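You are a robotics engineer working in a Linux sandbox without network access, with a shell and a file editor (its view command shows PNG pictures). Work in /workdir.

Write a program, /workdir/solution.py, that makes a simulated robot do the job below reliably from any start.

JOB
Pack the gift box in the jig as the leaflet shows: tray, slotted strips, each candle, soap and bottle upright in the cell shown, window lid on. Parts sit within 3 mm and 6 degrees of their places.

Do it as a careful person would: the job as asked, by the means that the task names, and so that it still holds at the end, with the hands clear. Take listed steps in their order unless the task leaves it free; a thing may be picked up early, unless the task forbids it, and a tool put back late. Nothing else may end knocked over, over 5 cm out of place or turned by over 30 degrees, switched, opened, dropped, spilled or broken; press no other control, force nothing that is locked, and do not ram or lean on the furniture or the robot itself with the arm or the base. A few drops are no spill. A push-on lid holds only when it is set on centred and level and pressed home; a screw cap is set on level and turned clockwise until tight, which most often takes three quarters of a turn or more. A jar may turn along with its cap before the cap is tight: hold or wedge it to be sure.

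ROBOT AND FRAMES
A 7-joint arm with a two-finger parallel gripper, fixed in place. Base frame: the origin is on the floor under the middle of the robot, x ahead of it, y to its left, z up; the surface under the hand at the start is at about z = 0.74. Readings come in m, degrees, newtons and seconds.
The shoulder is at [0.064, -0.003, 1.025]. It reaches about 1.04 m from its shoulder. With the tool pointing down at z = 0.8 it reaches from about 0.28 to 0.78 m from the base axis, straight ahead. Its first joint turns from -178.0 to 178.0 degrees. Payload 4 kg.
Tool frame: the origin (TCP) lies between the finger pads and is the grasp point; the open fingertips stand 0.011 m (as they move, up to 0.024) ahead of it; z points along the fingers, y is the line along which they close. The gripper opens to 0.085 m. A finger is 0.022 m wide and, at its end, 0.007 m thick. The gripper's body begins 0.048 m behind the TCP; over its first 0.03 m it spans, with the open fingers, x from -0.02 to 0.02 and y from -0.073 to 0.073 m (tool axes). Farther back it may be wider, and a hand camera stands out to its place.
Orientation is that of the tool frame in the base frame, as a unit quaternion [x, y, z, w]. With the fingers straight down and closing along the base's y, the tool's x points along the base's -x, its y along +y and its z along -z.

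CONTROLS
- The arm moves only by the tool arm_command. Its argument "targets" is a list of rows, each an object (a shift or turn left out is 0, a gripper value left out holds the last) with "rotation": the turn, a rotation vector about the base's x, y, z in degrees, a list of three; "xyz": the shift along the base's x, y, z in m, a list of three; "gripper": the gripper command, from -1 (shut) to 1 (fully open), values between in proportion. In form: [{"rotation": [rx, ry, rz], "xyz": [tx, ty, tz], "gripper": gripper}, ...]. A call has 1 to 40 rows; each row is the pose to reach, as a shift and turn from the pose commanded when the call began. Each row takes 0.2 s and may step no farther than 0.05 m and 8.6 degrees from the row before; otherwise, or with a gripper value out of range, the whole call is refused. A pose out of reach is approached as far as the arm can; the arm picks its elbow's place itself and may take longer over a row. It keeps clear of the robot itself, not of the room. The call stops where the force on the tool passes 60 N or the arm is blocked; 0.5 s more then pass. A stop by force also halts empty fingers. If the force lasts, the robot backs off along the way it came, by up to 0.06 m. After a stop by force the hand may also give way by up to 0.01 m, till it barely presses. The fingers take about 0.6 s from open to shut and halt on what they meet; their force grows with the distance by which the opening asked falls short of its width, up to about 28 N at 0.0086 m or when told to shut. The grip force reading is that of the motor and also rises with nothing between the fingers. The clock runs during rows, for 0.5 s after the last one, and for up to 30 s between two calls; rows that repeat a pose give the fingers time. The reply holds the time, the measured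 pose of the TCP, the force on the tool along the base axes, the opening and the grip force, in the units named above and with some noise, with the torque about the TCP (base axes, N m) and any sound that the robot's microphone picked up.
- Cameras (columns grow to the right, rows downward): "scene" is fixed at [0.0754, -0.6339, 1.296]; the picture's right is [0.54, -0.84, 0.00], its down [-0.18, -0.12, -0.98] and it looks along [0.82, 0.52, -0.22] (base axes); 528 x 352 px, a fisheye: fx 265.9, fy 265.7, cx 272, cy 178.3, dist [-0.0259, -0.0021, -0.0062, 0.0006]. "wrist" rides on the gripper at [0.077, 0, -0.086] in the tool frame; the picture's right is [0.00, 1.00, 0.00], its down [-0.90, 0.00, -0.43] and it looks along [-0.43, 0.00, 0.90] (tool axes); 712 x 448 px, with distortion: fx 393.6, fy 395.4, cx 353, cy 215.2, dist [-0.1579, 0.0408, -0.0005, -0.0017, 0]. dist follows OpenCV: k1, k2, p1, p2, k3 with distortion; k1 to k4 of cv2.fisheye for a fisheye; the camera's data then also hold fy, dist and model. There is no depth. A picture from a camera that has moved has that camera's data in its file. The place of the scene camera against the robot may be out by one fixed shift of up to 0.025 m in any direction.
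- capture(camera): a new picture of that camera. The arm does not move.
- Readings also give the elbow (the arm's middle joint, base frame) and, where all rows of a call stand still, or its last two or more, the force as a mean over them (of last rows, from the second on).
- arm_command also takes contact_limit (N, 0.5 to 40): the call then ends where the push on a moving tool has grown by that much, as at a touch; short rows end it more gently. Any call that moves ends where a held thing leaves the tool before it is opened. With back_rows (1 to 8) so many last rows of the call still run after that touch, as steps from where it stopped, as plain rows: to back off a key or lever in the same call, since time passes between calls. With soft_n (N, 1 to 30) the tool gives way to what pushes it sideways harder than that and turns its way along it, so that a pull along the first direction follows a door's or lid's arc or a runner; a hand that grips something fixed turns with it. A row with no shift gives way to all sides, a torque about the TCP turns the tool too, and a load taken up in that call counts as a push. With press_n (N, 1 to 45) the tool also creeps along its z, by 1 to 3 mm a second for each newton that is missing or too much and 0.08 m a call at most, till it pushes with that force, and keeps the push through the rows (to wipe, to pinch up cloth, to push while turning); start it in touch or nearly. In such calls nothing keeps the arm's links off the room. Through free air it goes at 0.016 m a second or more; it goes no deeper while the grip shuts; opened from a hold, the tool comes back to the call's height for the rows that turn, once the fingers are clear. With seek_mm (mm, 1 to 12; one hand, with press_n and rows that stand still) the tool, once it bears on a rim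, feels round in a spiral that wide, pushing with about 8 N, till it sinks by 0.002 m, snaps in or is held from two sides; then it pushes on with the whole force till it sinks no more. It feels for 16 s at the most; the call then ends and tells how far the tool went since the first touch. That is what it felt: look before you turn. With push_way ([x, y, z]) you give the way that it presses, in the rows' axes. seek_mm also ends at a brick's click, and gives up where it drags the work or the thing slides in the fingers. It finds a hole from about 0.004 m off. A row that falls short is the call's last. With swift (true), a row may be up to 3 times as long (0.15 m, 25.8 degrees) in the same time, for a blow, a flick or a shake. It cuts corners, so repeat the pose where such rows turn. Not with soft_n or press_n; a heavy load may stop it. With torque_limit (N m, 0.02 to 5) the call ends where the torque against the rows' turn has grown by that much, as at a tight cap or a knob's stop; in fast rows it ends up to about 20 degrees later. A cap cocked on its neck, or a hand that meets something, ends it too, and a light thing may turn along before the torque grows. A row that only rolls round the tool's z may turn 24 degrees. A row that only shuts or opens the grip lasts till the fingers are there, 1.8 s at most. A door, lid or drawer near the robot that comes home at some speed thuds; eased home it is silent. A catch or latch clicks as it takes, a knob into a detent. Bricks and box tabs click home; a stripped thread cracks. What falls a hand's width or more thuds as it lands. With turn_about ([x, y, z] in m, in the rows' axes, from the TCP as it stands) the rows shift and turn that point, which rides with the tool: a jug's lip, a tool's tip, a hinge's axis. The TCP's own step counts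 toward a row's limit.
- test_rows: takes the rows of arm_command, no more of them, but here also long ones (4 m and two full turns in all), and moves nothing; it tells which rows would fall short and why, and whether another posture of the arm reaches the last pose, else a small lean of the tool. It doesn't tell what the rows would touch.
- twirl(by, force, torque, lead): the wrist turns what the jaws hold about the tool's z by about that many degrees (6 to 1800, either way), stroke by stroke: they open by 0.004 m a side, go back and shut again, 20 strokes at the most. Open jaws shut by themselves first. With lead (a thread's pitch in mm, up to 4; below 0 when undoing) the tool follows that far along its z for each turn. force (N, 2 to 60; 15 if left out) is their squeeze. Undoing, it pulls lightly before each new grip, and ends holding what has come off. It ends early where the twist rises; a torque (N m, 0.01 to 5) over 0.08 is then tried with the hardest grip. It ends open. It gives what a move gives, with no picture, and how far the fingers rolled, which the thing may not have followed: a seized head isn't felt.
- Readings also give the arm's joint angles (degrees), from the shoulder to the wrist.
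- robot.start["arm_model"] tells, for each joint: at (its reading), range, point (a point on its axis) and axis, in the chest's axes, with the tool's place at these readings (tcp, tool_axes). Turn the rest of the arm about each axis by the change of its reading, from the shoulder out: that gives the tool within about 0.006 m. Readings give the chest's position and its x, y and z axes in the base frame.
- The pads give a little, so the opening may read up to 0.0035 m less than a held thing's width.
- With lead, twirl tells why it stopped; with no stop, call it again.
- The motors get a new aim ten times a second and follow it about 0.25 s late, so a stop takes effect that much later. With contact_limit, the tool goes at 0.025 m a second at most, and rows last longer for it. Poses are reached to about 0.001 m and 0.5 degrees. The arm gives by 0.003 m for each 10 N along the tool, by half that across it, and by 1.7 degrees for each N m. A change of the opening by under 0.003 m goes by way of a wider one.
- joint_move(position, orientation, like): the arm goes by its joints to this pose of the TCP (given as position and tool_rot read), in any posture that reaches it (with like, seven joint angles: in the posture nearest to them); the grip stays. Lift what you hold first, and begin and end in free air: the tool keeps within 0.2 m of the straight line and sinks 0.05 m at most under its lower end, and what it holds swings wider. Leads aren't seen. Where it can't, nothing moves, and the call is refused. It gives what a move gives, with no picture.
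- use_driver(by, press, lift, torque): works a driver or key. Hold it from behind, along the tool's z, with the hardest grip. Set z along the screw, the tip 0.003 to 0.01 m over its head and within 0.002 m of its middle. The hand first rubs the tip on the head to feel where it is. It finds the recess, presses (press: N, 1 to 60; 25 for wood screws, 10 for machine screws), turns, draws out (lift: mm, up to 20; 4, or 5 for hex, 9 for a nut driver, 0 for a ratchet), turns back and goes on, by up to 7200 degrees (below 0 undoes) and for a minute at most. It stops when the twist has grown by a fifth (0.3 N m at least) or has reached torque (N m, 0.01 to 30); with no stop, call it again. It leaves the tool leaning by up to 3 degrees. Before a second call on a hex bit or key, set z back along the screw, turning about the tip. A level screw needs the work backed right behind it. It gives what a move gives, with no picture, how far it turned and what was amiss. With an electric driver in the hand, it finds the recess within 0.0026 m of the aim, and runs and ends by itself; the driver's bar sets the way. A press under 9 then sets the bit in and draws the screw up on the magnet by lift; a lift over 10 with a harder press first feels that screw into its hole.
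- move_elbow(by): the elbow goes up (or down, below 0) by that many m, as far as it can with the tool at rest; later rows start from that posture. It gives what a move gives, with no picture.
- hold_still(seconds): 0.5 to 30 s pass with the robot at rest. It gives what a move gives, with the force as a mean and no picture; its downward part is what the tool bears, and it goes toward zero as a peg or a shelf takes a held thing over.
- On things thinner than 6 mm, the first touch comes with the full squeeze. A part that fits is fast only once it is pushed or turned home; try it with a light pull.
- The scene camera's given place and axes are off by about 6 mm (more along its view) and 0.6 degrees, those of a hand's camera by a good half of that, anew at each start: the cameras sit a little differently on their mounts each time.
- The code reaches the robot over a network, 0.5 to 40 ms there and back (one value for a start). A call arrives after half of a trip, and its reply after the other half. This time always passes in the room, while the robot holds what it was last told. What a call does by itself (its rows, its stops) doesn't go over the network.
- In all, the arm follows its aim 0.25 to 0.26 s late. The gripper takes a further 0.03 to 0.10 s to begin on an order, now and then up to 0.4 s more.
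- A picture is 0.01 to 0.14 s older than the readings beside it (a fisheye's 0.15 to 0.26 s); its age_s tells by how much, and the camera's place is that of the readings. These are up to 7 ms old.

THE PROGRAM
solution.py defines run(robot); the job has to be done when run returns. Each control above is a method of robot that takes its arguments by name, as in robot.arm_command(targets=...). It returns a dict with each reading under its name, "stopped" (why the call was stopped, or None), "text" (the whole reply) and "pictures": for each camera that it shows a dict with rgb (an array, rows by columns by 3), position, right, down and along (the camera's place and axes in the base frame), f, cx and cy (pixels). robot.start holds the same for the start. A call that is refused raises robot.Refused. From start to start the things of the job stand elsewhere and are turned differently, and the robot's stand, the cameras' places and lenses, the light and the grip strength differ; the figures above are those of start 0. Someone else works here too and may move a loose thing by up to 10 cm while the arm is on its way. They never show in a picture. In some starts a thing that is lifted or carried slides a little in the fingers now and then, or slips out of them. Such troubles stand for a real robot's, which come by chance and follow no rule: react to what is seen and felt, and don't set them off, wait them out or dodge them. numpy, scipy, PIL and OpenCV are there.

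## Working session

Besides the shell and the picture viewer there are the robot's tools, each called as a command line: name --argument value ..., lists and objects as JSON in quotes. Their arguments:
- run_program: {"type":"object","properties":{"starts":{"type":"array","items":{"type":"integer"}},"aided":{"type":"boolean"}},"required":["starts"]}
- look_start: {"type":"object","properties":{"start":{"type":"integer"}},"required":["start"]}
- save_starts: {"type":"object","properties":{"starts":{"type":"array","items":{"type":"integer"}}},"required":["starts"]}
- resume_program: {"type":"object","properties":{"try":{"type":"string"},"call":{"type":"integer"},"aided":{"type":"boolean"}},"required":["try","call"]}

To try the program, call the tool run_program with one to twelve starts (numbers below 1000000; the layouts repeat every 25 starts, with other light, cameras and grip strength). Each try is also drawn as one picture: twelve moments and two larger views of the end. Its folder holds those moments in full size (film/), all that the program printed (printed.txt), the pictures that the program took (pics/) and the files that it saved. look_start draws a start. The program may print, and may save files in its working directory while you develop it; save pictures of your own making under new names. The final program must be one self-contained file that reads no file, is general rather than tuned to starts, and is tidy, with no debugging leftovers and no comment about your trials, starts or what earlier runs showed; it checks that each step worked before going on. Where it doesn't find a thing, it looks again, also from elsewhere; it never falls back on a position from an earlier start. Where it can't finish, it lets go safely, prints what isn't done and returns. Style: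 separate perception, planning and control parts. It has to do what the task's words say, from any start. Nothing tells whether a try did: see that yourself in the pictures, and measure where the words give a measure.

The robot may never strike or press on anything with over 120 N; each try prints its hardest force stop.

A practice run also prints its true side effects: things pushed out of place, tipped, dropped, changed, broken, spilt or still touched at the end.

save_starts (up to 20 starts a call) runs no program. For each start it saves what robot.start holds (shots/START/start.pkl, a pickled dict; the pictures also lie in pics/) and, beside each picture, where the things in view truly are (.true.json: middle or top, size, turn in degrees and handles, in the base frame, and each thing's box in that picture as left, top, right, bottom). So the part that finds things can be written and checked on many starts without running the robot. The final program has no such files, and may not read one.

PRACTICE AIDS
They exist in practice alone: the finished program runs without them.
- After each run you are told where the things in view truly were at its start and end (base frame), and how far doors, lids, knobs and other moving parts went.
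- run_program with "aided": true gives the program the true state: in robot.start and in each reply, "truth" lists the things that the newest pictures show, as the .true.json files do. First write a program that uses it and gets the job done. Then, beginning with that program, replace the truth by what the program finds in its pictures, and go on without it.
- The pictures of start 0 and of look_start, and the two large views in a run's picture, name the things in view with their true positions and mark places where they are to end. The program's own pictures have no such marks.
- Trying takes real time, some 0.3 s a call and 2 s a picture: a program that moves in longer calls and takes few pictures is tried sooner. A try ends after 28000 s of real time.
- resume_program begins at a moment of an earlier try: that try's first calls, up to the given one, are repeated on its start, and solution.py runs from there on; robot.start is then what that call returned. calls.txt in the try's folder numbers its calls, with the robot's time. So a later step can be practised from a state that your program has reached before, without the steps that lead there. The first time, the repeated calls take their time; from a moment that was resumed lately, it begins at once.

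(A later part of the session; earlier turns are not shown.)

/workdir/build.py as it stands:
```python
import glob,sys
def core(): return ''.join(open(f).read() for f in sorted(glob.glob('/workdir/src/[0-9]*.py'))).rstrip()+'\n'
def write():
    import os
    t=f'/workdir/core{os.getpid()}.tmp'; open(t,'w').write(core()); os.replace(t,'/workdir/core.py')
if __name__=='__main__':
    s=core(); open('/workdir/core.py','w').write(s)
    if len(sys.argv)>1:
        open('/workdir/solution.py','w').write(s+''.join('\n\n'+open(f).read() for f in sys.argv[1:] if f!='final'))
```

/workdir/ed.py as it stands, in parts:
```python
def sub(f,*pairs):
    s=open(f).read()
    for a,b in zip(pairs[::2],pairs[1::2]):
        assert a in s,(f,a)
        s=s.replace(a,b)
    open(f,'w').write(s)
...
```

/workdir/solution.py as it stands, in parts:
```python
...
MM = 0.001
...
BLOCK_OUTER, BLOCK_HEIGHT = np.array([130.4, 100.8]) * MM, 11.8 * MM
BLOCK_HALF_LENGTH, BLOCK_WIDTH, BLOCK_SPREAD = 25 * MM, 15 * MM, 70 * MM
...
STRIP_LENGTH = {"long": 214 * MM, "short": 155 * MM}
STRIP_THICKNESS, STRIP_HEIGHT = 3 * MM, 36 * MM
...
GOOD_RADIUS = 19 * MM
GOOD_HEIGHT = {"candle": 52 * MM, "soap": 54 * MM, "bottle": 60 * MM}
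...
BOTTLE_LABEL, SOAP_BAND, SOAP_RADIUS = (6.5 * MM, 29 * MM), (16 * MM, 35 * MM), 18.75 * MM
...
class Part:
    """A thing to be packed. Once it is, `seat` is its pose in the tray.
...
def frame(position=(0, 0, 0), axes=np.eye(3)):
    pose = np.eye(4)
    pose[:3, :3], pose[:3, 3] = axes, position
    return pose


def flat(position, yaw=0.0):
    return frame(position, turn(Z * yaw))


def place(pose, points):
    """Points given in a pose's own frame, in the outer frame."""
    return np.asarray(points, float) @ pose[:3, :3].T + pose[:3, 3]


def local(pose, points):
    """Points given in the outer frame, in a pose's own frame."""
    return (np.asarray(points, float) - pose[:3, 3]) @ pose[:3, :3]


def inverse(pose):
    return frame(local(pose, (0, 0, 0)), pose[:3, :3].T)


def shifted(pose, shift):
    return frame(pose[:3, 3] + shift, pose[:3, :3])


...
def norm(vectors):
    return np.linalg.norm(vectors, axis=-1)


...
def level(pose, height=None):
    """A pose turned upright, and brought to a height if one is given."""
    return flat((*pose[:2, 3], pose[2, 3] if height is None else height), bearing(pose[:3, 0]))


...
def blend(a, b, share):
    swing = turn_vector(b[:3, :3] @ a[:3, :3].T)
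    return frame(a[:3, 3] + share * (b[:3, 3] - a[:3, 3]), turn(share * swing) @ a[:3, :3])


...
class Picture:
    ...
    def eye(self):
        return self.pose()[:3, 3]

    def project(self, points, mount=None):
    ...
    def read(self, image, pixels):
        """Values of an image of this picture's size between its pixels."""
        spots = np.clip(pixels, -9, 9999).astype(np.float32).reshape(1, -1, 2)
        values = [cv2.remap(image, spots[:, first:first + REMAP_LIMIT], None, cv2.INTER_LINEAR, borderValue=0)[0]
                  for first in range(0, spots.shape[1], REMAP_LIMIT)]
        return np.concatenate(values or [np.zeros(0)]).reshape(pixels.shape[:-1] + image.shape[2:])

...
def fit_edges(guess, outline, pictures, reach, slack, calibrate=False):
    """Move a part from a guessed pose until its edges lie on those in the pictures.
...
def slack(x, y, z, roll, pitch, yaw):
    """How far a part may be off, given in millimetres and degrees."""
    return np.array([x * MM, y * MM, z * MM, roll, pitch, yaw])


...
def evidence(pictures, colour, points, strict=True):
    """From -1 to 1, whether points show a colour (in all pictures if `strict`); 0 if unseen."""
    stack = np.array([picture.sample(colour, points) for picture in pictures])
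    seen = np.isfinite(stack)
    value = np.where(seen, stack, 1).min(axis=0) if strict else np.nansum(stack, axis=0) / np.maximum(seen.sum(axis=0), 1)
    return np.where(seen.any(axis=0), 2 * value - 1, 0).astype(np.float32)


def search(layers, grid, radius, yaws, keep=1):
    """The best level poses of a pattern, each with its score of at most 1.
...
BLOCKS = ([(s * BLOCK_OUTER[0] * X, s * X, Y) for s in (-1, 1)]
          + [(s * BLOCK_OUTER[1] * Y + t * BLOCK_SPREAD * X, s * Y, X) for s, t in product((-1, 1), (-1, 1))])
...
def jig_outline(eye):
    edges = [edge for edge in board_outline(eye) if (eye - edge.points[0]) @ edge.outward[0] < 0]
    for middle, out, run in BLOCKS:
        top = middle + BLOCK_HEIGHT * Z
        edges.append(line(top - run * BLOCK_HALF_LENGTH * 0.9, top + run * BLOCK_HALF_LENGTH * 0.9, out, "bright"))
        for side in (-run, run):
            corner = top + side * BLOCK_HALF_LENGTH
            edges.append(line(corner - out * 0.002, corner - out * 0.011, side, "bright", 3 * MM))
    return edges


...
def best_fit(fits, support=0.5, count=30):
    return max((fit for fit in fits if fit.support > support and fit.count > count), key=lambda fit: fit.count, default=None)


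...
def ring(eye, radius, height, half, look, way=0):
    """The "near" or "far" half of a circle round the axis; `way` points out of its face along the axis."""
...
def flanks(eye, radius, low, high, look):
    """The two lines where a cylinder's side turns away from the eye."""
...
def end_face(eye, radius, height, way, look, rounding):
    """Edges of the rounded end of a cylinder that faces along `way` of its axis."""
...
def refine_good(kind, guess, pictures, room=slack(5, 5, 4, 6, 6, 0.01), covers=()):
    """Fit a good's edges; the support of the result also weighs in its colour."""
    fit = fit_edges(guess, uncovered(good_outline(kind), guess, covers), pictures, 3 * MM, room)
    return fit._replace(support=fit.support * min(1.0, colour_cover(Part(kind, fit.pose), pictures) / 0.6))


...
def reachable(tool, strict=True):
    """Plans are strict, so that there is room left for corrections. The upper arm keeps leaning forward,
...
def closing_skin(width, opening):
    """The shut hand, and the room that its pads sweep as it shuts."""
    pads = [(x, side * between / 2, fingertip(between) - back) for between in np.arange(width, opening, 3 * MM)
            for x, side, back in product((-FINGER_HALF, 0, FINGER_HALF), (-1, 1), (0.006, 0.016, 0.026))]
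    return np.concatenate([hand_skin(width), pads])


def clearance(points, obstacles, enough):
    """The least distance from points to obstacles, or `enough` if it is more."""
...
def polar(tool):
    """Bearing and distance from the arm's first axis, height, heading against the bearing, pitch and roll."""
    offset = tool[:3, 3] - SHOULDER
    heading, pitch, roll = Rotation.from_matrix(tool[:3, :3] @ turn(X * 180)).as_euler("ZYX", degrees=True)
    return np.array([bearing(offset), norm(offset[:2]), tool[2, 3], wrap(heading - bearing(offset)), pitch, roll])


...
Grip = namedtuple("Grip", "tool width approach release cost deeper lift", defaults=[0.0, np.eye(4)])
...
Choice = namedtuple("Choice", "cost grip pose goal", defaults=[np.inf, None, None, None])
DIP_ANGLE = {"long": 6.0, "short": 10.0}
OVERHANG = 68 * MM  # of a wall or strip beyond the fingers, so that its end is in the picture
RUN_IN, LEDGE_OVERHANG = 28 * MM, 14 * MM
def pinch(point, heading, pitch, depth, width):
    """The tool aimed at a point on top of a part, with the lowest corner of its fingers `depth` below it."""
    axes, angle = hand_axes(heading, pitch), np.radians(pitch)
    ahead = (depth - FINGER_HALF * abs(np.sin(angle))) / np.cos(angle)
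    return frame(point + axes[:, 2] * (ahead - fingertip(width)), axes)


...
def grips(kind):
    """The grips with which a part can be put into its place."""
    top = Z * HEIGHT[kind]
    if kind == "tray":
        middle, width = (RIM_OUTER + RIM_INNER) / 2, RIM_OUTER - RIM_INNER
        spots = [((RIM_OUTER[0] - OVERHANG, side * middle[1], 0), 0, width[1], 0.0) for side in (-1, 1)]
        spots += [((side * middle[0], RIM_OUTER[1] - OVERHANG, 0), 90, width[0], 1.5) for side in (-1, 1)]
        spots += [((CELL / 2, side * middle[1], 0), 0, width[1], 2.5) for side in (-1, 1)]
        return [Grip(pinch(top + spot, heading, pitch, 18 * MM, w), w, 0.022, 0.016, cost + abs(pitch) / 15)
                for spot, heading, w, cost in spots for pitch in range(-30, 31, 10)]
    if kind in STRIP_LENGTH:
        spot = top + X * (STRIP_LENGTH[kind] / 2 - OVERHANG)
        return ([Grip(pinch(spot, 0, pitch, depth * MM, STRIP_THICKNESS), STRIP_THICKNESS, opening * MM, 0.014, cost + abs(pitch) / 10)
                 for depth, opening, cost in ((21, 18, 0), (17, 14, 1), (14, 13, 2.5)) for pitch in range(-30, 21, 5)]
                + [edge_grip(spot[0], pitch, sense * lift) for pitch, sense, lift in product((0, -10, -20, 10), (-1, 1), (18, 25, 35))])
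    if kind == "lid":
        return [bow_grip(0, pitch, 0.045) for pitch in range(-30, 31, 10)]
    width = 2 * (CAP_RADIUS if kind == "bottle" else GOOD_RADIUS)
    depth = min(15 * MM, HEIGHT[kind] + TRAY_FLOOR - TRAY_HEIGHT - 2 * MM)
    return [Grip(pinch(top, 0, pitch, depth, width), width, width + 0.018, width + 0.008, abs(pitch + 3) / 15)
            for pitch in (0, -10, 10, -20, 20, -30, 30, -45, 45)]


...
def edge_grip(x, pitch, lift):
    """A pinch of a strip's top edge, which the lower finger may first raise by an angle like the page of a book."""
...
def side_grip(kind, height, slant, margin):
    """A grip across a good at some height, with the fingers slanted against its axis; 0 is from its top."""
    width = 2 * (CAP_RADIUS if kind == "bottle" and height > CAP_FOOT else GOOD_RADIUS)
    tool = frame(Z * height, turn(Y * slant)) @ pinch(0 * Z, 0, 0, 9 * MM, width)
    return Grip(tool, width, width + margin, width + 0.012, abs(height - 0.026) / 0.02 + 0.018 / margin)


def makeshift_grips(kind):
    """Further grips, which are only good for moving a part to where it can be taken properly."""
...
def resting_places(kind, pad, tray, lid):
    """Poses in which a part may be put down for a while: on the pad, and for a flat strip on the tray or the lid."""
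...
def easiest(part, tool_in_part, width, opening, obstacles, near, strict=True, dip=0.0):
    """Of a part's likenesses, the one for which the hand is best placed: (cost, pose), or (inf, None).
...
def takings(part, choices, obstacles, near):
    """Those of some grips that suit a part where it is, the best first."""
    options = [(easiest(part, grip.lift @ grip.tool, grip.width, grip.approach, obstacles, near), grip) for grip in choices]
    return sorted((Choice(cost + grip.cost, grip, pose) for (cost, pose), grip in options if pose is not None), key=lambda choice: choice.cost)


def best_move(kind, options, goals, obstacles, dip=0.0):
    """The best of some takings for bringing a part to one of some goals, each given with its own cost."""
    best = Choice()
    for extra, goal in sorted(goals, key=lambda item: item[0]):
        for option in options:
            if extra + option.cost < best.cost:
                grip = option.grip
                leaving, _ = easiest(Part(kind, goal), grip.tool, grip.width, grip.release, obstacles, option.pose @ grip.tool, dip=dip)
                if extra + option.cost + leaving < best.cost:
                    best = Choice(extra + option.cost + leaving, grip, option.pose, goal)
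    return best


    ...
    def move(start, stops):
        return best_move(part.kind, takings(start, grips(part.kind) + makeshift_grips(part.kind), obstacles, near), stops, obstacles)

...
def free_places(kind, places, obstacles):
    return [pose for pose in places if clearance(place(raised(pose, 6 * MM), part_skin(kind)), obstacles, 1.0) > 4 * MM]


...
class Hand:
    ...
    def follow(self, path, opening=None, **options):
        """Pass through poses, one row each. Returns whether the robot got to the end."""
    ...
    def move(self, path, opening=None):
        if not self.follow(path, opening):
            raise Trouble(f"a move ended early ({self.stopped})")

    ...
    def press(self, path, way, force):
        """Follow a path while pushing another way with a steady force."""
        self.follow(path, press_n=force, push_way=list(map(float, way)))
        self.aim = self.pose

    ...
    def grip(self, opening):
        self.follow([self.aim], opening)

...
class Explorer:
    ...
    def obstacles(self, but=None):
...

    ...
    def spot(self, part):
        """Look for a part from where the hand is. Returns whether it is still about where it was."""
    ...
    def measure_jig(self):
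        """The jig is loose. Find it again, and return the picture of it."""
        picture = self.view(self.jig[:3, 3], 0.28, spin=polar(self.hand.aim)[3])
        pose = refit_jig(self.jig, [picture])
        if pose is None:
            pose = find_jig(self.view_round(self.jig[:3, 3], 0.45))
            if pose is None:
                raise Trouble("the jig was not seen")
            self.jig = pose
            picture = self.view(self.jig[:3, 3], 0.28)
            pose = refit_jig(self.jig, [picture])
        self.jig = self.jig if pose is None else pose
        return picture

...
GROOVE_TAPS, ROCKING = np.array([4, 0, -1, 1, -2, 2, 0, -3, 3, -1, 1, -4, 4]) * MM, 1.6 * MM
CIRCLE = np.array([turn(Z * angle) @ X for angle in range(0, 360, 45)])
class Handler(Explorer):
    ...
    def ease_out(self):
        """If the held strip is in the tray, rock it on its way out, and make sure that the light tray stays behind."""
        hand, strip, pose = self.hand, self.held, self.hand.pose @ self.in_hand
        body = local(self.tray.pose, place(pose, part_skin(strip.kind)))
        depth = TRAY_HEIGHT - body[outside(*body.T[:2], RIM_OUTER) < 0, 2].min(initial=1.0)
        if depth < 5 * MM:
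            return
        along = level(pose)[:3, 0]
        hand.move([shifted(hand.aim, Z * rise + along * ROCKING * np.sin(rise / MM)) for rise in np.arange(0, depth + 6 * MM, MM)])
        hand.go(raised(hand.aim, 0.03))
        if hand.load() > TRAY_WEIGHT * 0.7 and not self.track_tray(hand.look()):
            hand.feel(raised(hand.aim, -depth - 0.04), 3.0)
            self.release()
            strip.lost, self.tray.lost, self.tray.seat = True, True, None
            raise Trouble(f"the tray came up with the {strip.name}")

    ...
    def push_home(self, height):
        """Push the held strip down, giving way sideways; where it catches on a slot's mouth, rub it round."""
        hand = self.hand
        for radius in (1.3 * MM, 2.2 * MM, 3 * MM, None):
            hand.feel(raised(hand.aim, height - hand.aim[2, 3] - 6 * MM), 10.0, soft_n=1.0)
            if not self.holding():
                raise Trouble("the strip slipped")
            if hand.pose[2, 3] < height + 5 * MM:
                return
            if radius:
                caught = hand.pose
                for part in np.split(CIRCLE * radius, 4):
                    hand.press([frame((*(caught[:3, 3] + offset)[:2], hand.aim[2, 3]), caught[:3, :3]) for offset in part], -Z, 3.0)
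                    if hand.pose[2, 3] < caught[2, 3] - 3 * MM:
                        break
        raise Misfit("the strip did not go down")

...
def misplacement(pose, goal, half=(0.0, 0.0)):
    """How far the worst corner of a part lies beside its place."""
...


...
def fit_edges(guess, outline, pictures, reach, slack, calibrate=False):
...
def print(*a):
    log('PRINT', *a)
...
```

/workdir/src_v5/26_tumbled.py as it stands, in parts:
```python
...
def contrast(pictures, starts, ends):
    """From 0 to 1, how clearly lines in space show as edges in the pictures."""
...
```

```bash
cd /workdir && cp -r src src_v6 && python3 build.py final && python3 - <<'E'
import ast,re,collections
s=open('solution.py').read()
t=ast.parse(s)
defs=set()
for n in ast.walk(t):
    if isinstance(n,(ast.FunctionDef,ast.ClassDef)): defs.add(n.name)
for n in t.body:
    if isinstance(n,ast.Assign):
        for x in ast.walk(n.targets[0]):
            if isinstance(x,ast.Name): defs.add(x.id)
    if isinstance(n,(ast.Import,ast.ImportFrom)):
        for a in n.names: defs.add(a.asname or a.name)
use=collections.Counter()
for n in ast.walk(t):
    if isinstance(n,ast.Name) and isinstance(n.ctx,ast.Load): use[n.id]+=1
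    if isinstance(n,ast.Attribute) and isinstance(n.ctx,ast.Load): use[n.attr]+=1
print('unused',sorted(d for d in defs if not use[d]))
# attributes stored and never loaded
st={n.attr for n in ast.walk(t) if isinstance(n,ast.Attribute) and isinstance(n.ctx,ast.Store)}
print('attr',[a for a in st if not use[a]])
# unused args / locals
for f in ast.walk(t):
    if isinstance(f,ast.FunctionDef):
        loads={n.id for n in ast.walk(f) if isinstance(n,ast.Name) and isinstance(n.ctx,ast.Load)}
        stores={n.id for n in ast.walk(f) if isinstance(n,ast.Name) and isinstance(n.ctx,ast.Store)}|{a.arg for a in f.args.args}
        u=[x for x in stores-loads if x not in('_','self')]
        if u: print(f.name,u)
L=s.split('\n'); print(len(L), max(map(len,L)), sum(len(l)>140 for l in L))
for i,l in enumerate(L):
    if len(l)>140: print(i+1,len(l),l[:80])
print([l for l in L if re.search(r'\b(open\(|pickle|truth|debug|TODO|trial|start \d)',l)])
E
python3 -m pyflakes solution.py 2>&1 | head
```

```text
unused []
attr []
board_outline ['eye']
2536 186 6
1059 186     score += contrast(pictures, lines[:, 0], lines[:, 1])[:, None] + 0.5 * evide
1065 148         if len(guesses) < 60 and not any(np.all(np.abs(local(other, rails) - STR
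1202 142     fits = [fit for fit in fits if all(norm(Part(kind, fit.pose).middle - part.m
1601 142         return [side_grip(kind, *way) for way in product(heights, (-150, -125, -
1664 143     return sorted((Choice(cost + grip.cost, grip, pose) for (cost, pose), grip i
1716 141         options.append((crowding + 4 * (norm(part.middle + way * length - haven)
[]
python3.13: No module named pyflakes
```

```bash
cd /workdir && cat ed.py && awk 'length>130 {print FILENAME": "FNR": "length": "$0}' src/*.py
```

```text
def sub(f,*pairs):
    s=open(f).read()
    for a,b in zip(pairs[::2],pairs[1::2]):
        assert a in s,(f,a)
        s=s.replace(a,b)
    open(f,'w').write(s)
def between(f,a,b,new):
    s=open(f).read(); i=s.index(a); j=len(s) if b is None else s.index(b,i+1); open(f,'w').write(s[:i]+new+s[j:])
H,P,T,G,K,L,C,J=['/workdir/src/'+n for n in ('00_head.py','10_picture.py','20_things.py','25_goods.py','27_parts.py','30_planning.py','40_control.py','50_job.py')]
src/25_goods.py: 50: 139:         edges = end_face(eye, SOAP_RADIUS, height, 1, colour, rounding) + flanks(eye, SOAP_RADIUS, SOAP_BAND[1], height - rounding, colour)
src/25_goods.py: 53: 135:             edges += [ring(eye, GOOD_RADIUS, SOAP_BAND[0], "near", "any", 1), ring(eye, GOOD_RADIUS, SOAP_BAND[1], "near", colour, -1)]
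src/25_goods.py: 165: 131:         return Part(good.kind, max((refine_good(good.kind, part.pose, pictures) for part in both), key=lambda fit: fit.count).pose)
src/26_tumbled.py: 102: 186:     score += contrast(pictures, lines[:, 0], lines[:, 1])[:, None] + 0.5 * evidence(pictures, "brown", face.reshape(len(lines), -1, 3), strict=False).reshape(face.shape[:3]).mean(axis=2)
src/26_tumbled.py: 108: 148:         if len(guesses) < 60 and not any(np.all(np.abs(local(other, rails) - STRIP_HEIGHT * Z / 2) < (0.09, 3.5 * MM, 0.021)) for other in guesses):
src/26_tumbled.py: 116: 134:     points = np.array([[(x + side, 0, z) for side in np.arange(-4, 5) * MM] for x in places for z in np.linspace(low, high, 9)[2:-2]])
src/26_tumbled.py: 176: 133:     keep = (np.abs(np.sum(gap * up, axis=1)) < 6 * MM) & (np.abs(up[:, 2]) > 0.5) & (norm(x) < 2 * half[0]) & (norm(y) < 2 * half[1])
src/26_tumbled.py: 216: 133:         match, pixels = cv2.GaussianBlur(match, (0, 0), 0.011 * picture.focal[0] / norm(centre - picture.eye)), picture.project(grid)
src/26_tumbled.py: 245: 142:     fits = [fit for fit in fits if all(norm(Part(kind, fit.pose).middle - part.middle) > 0.028 for part in known if part.kind in GOOD_HEIGHT)]
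src/27_parts.py: 52: 137:     fit = best_fit([fit_edges(tray, outline, pictures, reach, slack(4, 4, 0.1, 0.1, 0.1, 1)) for reach in (2 * MM, 5 * MM)], support=0.5)
src/27_parts.py: 85: 132:     taken = max((fit_edges(part.pose, outline, [picture], reach, tight) for reach in (1.5 * MM, 5 * MM)), key=lambda fit: fit.count)
src/30_planning.py: 68: 139:     shapes += [(jig, np.array([middle - run * BLOCK_HALF_LENGTH, middle + run * BLOCK_HALF_LENGTH - out * BLOCK_WIDTH + Z * BLOCK_HEIGHT]))
src/30_planning.py: 186: 134:         if room > 0.003 and all(reachable(pose, strict=False) for pose in over + ([first] if first[2, 3] > start[2, 3] else [])) and \
src/30_planning.py: 247: 135:         return ([Grip(pinch(spot, 0, pitch, depth * MM, STRIP_THICKNESS), STRIP_THICKNESS, opening * MM, 0.014, cost + abs(pitch) / 10)
src/30_planning.py: 249: 136:                 + [edge_grip(spot[0], pitch, sense * lift) for pitch, sense, lift in product((0, -10, -20, 10), (-1, 1), (18, 25, 35))])
src/30_planning.py: 276: 134:     return Grip(face @ pinch(0 * Z, heading, pitch, 1.0 * MM, STRIP_HEIGHT), STRIP_HEIGHT, STRIP_HEIGHT + margin, STRIP_HEIGHT + 0.01,
src/30_planning.py: 297: 142:         return [side_grip(kind, *way) for way in product(heights, (-150, -125, -95, -70, -50, -25, 25, 50, 70, 95, 125, 150), (0.018, 0.008))]
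src/30_planning.py: 303: 133:     return flat(Z * height, yaw) @ frame((reach + LEDGE_OVERHANG - STRIP_HEIGHT, 0, STRIP_THICKNESS / 2), np.column_stack([Y, Z, X]))
src/30_planning.py: 345: 140:             options.append((abs(spin - polar(near)[3]) / 200 * min(1 + (slant / 35) ** 4, 5) + (spin / 150) ** 4 + (slant / 50) ** 4, pose))
src/30_planning.py: 352: 134:             if room > 0.3 * MM and cost < best[0] and clearance(place(tool, closing_skin(width, opening)), obstacles, MM) > -0.7 * MM:
src/30_planning.py: 360: 143:     return sorted((Choice(cost + grip.cost, grip, pose) for (cost, pose), grip in options if pose is not None), key=lambda choice: choice.cost)
src/30_planning.py: 370: 136:                 leaving, _ = easiest(Part(kind, goal), grip.tool, grip.width, grip.release, obstacles, option.pose @ grip.tool, dip=dip)
src/30_planning.py: 378: 136:     return best_move(part.kind, takings(part, grips(part.kind), obstacles, near), [(0, goal)], obstacles, DIP_ANGLE.get(part.kind, 0.0))
src/30_planning.py: 384: 133:         return best_move(part.kind, takings(start, grips(part.kind) + makeshift_grips(part.kind), obstacles, near), stops, obstacles)
src/30_planning.py: 412: 141:         options.append((crowding + 4 * (norm(part.middle + way * length - haven) - norm(part.middle - haven)) - 8 * length, heading, length))
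src/40_control.py: 86: 134:         self.touched = not self.follow([blend(self.aim, goal, (k + 1) / count) for k in range(count)], contact_limit=force, **options)
src/50_job.py: 197: 131:         return free_places(part.kind, resting_places(part.kind, self.pad, self.tray.pose, self.lid.pose), self.obstacles(but=part))
src/50_job.py: 268: 131:         hand.move([shifted(hand.aim, Z * rise + along * ROCKING * np.sin(rise / MM)) for rise in np.arange(0, depth + 6 * MM, MM)])
src/50_job.py: 280: 131:         options = [easiest(Part(self.held.kind, goal), inverse(self.in_hand), self.grip.width, self.grip.release, self.obstacles(),
src/50_job.py: 434: 132:                     hand.press([frame((*(caught[:3, 3] + offset)[:2], hand.aim[2, 3]), caught[:3, :3]) for offset in part], -Z, 3.0)
src/50_job.py: 600: 131:         return max(misplacement(good.pose, self.tray.pose @ seat) for seat in (good.seat, self.jig_in_tray @ good.seat)) > 2.0 * MM
```

```bash
cd /workdir && cat > t38.py <<'E'
from ed import *
U='/workdir/src/26_tumbled.py'
sub(G,
'''        edges = end_face(eye, SOAP_RADIUS, height, 1, colour, rounding) + flanks(eye, SOAP_RADIUS, SOAP_BAND[1], height - rounding, colour)
        edges += end_face(eye, SOAP_RADIUS, 0, -1, "any", rounding) + flanks(eye, GOOD_RADIUS, rounding, SOAP_BAND[1], "any")
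        if norm(eye[:2]) > 0.25 * norm(eye):
            edges += [ring(eye, GOOD_RADIUS, SOAP_BAND[0], "near", "any", 1), ring(eye, GOOD_RADIUS, SOAP_BAND[1], "near", colour, -1)]
''','''        low, high = SOAP_BAND
        edges = end_face(eye, SOAP_RADIUS, height, 1, colour, rounding) + flanks(eye, SOAP_RADIUS, high, height - rounding, colour)
        edges += end_face(eye, SOAP_RADIUS, 0, -1, "any", rounding) + flanks(eye, GOOD_RADIUS, rounding, high, "any")
        if norm(eye[:2]) > 0.25 * norm(eye):
            edges += [ring(eye, GOOD_RADIUS, low, "near", "any", 1), ring(eye, GOOD_RADIUS, high, "near", colour, -1)]
'''.replace('''        edges = end_face(eye, SOAP_RADIUS, height, 1, colour, rounding) + flanks(eye, SOAP_RADIUS, high, height - rounding, colour)
''','''        edges = end_face(eye, SOAP_RADIUS, height, 1, colour, rounding)
        edges += flanks(eye, SOAP_RADIUS, high, height - rounding, colour)
'''),
'''        return Part(good.kind, max((refine_good(good.kind, part.pose, pictures) for part in both), key=lambda fit: fit.count).pose)
''','''        fits = [refine_good(good.kind, part.pose, pictures) for part in both]
        return Part(good.kind, max(fits, key=lambda fit: fit.count).pose)
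''')
sub(U,
'''    score += contrast(pictures, lines[:, 0], lines[:, 1])[:, None] + 0.5 * evidence(pictures, "brown", face.reshape(len(lines), -1, 3), strict=False).reshape(face.shape[:3]).mean(axis=2)
''','''    brown = evidence(pictures, "brown", face.reshape(len(lines), -1, 3), strict=False).reshape(face.shape[:3])
    score += contrast(pictures, lines[:, 0], lines[:, 1])[:, None] + 0.5 * brown.mean(axis=2)
''',
'''        if len(guesses) < 60 and not any(np.all(np.abs(local(other, rails) - STRIP_HEIGHT * Z / 2) < (0.09, 3.5 * MM, 0.021)) for other in guesses):
''','''        repeats = (np.all(np.abs(local(other, rails) - STRIP_HEIGHT * Z / 2) < (0.09, 3.5 * MM, 0.021)) for other in guesses)
        if len(guesses) < 60 and not any(repeats):
''',
'''    points = np.array([[(x + side, 0, z) for side in np.arange(-4, 5) * MM] for x in places for z in np.linspace(low, high, 9)[2:-2]])
''','''    heights = np.linspace(low, high, 9)[2:-2]
    points = np.array([[(x + side, 0, z) for side in np.arange(-4, 5) * MM] for x, z in product(places, heights)])
''',
'''    keep = (np.abs(np.sum(gap * up, axis=1)) < 6 * MM) & (np.abs(up[:, 2]) > 0.5) & (norm(x) < 2 * half[0]) & (norm(y) < 2 * half[1])
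''','''    meeting = (np.abs(np.sum(gap * up, axis=1)) < 6 * MM) & (norm(x) < 2 * half[0]) & (norm(y) < 2 * half[1])
    keep = meeting & (np.abs(up[:, 2]) > 0.5)
''',
'''        match, pixels = cv2.GaussianBlur(match, (0, 0), 0.011 * picture.focal[0] / norm(centre - picture.eye)), picture.project(grid)
''','''        match = cv2.GaussianBlur(match, (0, 0), 0.011 * picture.focal[0] / norm(centre - picture.eye))
        pixels = picture.project(grid)
''',
'''    fits = [fit for fit in fits if all(norm(Part(kind, fit.pose).middle - part.middle) > 0.028 for part in known if part.kind in GOOD_HEIGHT)]
''','''    others = [part.middle for part in known if part.kind in GOOD_HEIGHT]
    fits = [fit for fit in fits if all(norm(Part(kind, fit.pose).middle - other) > 0.028 for other in others)]
''')
sub(K,
'''    fit = best_fit([fit_edges(tray, outline, pictures, reach, slack(4, 4, 0.1, 0.1, 0.1, 1)) for reach in (2 * MM, 5 * MM)], support=0.5)
''','''    fit = best_fit([fit_edges(tray, outline, pictures, reach, slack(4, 4, 0.1, 0.1, 0.1, 1)) for reach in (2 * MM, 5 * MM)])
''',
'''    taken = max((fit_edges(part.pose, outline, [picture], reach, tight) for reach in (1.5 * MM, 5 * MM)), key=lambda fit: fit.count)
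''','''    fits = [fit_edges(part.pose, outline, [picture], reach, tight) for reach in (1.5 * MM, 5 * MM)]
    taken = max(fits, key=lambda fit: fit.count)
''')
sub(L,
'''    shapes += [(jig, np.array([middle - run * BLOCK_HALF_LENGTH, middle + run * BLOCK_HALF_LENGTH - out * BLOCK_WIDTH + Z * BLOCK_HEIGHT]))
               for middle, out, run in BLOCKS]
''','''    for middle, out, run in BLOCKS:
        half = run * BLOCK_HALF_LENGTH
        shapes.append((jig, np.array([middle - half, middle + half - out * BLOCK_WIDTH + Z * BLOCK_HEIGHT])))
''',
'''        if room > 0.003 and all(reachable(pose, strict=False) for pose in over + ([first] if first[2, 3] > start[2, 3] else [])) and \\
                all(clearance(place(pose, points), obstacles, room) >= room for pose in over):
''','''        new = over + ([first] if first[2, 3] > start[2, 3] else [])
        if (room > 0.003 and all(reachable(pose, strict=False) for pose in new)
                and all(clearance(place(pose, points), obstacles, room) >= room for pose in over)):
''',
'''        spot = top + X * (STRIP_LENGTH[kind] / 2 - OVERHANG)
        return ([Grip(pinch(spot, 0, pitch, depth * MM, STRIP_THICKNESS), STRIP_THICKNESS, opening * MM, 0.014, cost + abs(pitch) / 10)
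                 for depth, opening, cost in ((21, 18, 0), (17, 14, 1), (14, 13, 2.5)) for pitch in range(-30, 21, 5)]
                + [edge_grip(spot[0], pitch, sense * lift) for pitch, sense, lift in product((0, -10, -20, 10), (-1, 1), (18, 25, 35))])
''','''        spot, width = top + X * (STRIP_LENGTH[kind] / 2 - OVERHANG), STRIP_THICKNESS
        deep = [Grip(pinch(spot, 0, pitch, depth * MM, width), width, opening * MM, 0.014, cost + abs(pitch) / 10)
                for depth, opening, cost in ((21, 18, 0), (17, 14, 1), (14, 13, 2.5)) for pitch in range(-30, 21, 5)]
        return deep + [edge_grip(spot[0], *way) for way in product((0, -10, -20, 10), (-18, -25, -35, 18, 25, 35))]
''',
'''    return Grip(face @ pinch(0 * Z, heading, pitch, 1.0 * MM, STRIP_HEIGHT), STRIP_HEIGHT, STRIP_HEIGHT + margin, STRIP_HEIGHT + 0.01,
                abs(x) / 0.05 + abs(pitch) / 5 + 0.012 / margin, deeper=7 * MM)
''','''    width, cost = STRIP_HEIGHT, abs(x) / 0.05 + abs(pitch) / 5 + 0.012 / margin
    return Grip(face @ pinch(0 * Z, heading, pitch, 1.0 * MM, width), width, width + margin, width + 0.01, cost, deeper=7 * MM)
''',
'''        return [side_grip(kind, *way) for way in product(heights, (-150, -125, -95, -70, -50, -25, 25, 50, 70, 95, 125, 150), (0.018, 0.008))]
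''','''        slants = (-150, -125, -95, -70, -50, -25, 25, 50, 70, 95, 125, 150)
        return [side_grip(kind, *way) for way in product(heights, slants, (0.018, 0.008))]
''',
'''    return flat(Z * height, yaw) @ frame((reach + LEDGE_OVERHANG - STRIP_HEIGHT, 0, STRIP_THICKNESS / 2), np.column_stack([Y, Z, X]))
''','''    foot = (reach + LEDGE_OVERHANG - STRIP_HEIGHT, 0, STRIP_THICKNESS / 2)
    return flat(Z * height, yaw) @ frame(foot, np.column_stack([Y, Z, X]))
''',
'''            options.append((abs(spin - polar(near)[3]) / 200 * min(1 + (slant / 35) ** 4, 5) + (spin / 150) ** 4 + (slant / 50) ** 4, pose))
''','''            twist = abs(spin - polar(near)[3]) / 200 * min(1 + (slant / 35) ** 4, 5)
            options.append((twist + (spin / 150) ** 4 + (slant / 50) ** 4, pose))
''',
'''            if room > 0.3 * MM and cost < best[0] and clearance(place(tool, closing_skin(width, opening)), obstacles, MM) > -0.7 * MM:
''','''            if (room > 0.3 * MM and cost < best[0]
                    and clearance(place(tool, closing_skin(width, opening)), obstacles, MM) > -0.7 * MM):
''',
'''    options = [(easiest(part, grip.lift @ grip.tool, grip.width, grip.approach, obstacles, near), grip) for grip in choices]
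    return sorted((Choice(cost + grip.cost, grip, pose) for (cost, pose), grip in options if pose is not None), key=lambda choice: choice.cost)
''','''    options = [(easiest(part, grip.lift @ grip.tool, grip.width, grip.approach, obstacles, near), grip) for grip in choices]
    suited = [Choice(cost + grip.cost, grip, pose) for (cost, pose), grip in options if pose is not None]
    return sorted(suited, key=lambda choice: choice.cost)
''',
'''                grip = option.grip
                leaving, _ = easiest(Part(kind, goal), grip.tool, grip.width, grip.release, obstacles, option.pose @ grip.tool, dip=dip)
''','''                grip, near = option.grip, option.pose @ option.grip.tool
                leaving, _ = easiest(Part(kind, goal), grip.tool, grip.width, grip.release, obstacles, near, dip=dip)
''',
'''    return best_move(part.kind, takings(part, grips(part.kind), obstacles, near), [(0, goal)], obstacles, DIP_ANGLE.get(part.kind, 0.0))
''','''    options = takings(part, grips(part.kind), obstacles, near)
    return best_move(part.kind, options, [(0, goal)], obstacles, DIP_ANGLE.get(part.kind, 0.0))
''',
'''        return best_move(part.kind, takings(start, grips(part.kind) + makeshift_grips(part.kind), obstacles, near), stops, obstacles)
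''','''        options = takings(start, grips(part.kind) + makeshift_grips(part.kind), obstacles, near)
        return best_move(part.kind, options, stops, obstacles)
''',
'''        options.append((crowding + 4 * (norm(part.middle + way * length - haven) - norm(part.middle - haven)) - 8 * length, heading, length))
''','''        gain = norm(part.middle - haven) - norm(part.middle + way * length - haven)
        options.append((crowding - 4 * gain - 8 * length, heading, length))
''')
sub(C,
'''        self.touched = not self.follow([blend(self.aim, goal, (k + 1) / count) for k in range(count)], contact_limit=force, **options)
''','''        path = [blend(self.aim, goal, (k + 1) / count) for k in range(count)]
        self.touched = not self.follow(path, contact_limit=force, **options)
''')
sub(J,
'''        return free_places(part.kind, resting_places(part.kind, self.pad, self.tray.pose, self.lid.pose), self.obstacles(but=part))
''','''        places = resting_places(part.kind, self.pad, self.tray.pose, self.lid.pose)
        return free_places(part.kind, places, self.obstacles(but=part))
''',
'''        along = level(pose)[:3, 0]
        hand.move([shifted(hand.aim, Z * rise + along * ROCKING * np.sin(rise / MM)) for rise in np.arange(0, depth + 6 * MM, MM)])
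''','''        along, rises = level(pose)[:3, 0], np.arange(0, depth + 6 * MM, MM)
        hand.move([shifted(hand.aim, Z * rise + along * ROCKING * np.sin(rise / MM)) for rise in rises])
''',
'''        options = [easiest(Part(self.held.kind, goal), inverse(self.in_hand), self.grip.width, self.grip.release, self.obstacles(),
                           self.hand.aim, strict=False, dip=dip) for goal in goals]
''','''        options = [easiest(Part(self.held.kind, goal), inverse(self.in_hand), self.grip.width, self.grip.release,
                           self.obstacles(), self.hand.aim, strict=False, dip=dip) for goal in goals]
''',
'''                for part in np.split(CIRCLE * radius, 4):
                    hand.press([frame((*(caught[:3, 3] + offset)[:2], hand.aim[2, 3]), caught[:3, :3]) for offset in part], -Z, 3.0)
''','''                for quarter in np.split(CIRCLE * radius, 4):
                    hand.press([shifted(caught, offset + Z * (hand.aim[2, 3] - caught[2, 3])) for offset in quarter], -Z, 3.0)
''',
'''        return max(misplacement(good.pose, self.tray.pose @ seat) for seat in (good.seat, self.jig_in_tray @ good.seat)) > 2.0 * MM
''','''        return any(misplacement(good.pose, self.tray.pose @ seat) > 2 * MM for seat in (good.seat, self.jig_in_tray @ good.seat))
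''',
'''        """The jig is loose. Find it again, and return the picture of it."""
''','''        """Find the jig again, since it is not fixed to the bench. Returns a picture of it."""
''')
E
python3 t38.py && awk 'length>130 {print FILENAME": "FNR": "length": "$0}' src/*.py; python3 build.py final && python3 -c "import ast;ast.parse(open('solution.py').read())" && (time python3 mock2.py 0 5 11 2>&1 | tail -8)
```

```text
0 ok 263 432
5 ok 267 443
11 ok 237 382
real	0m57.064s
user	0m56.958s
sys	0m0.083s
```

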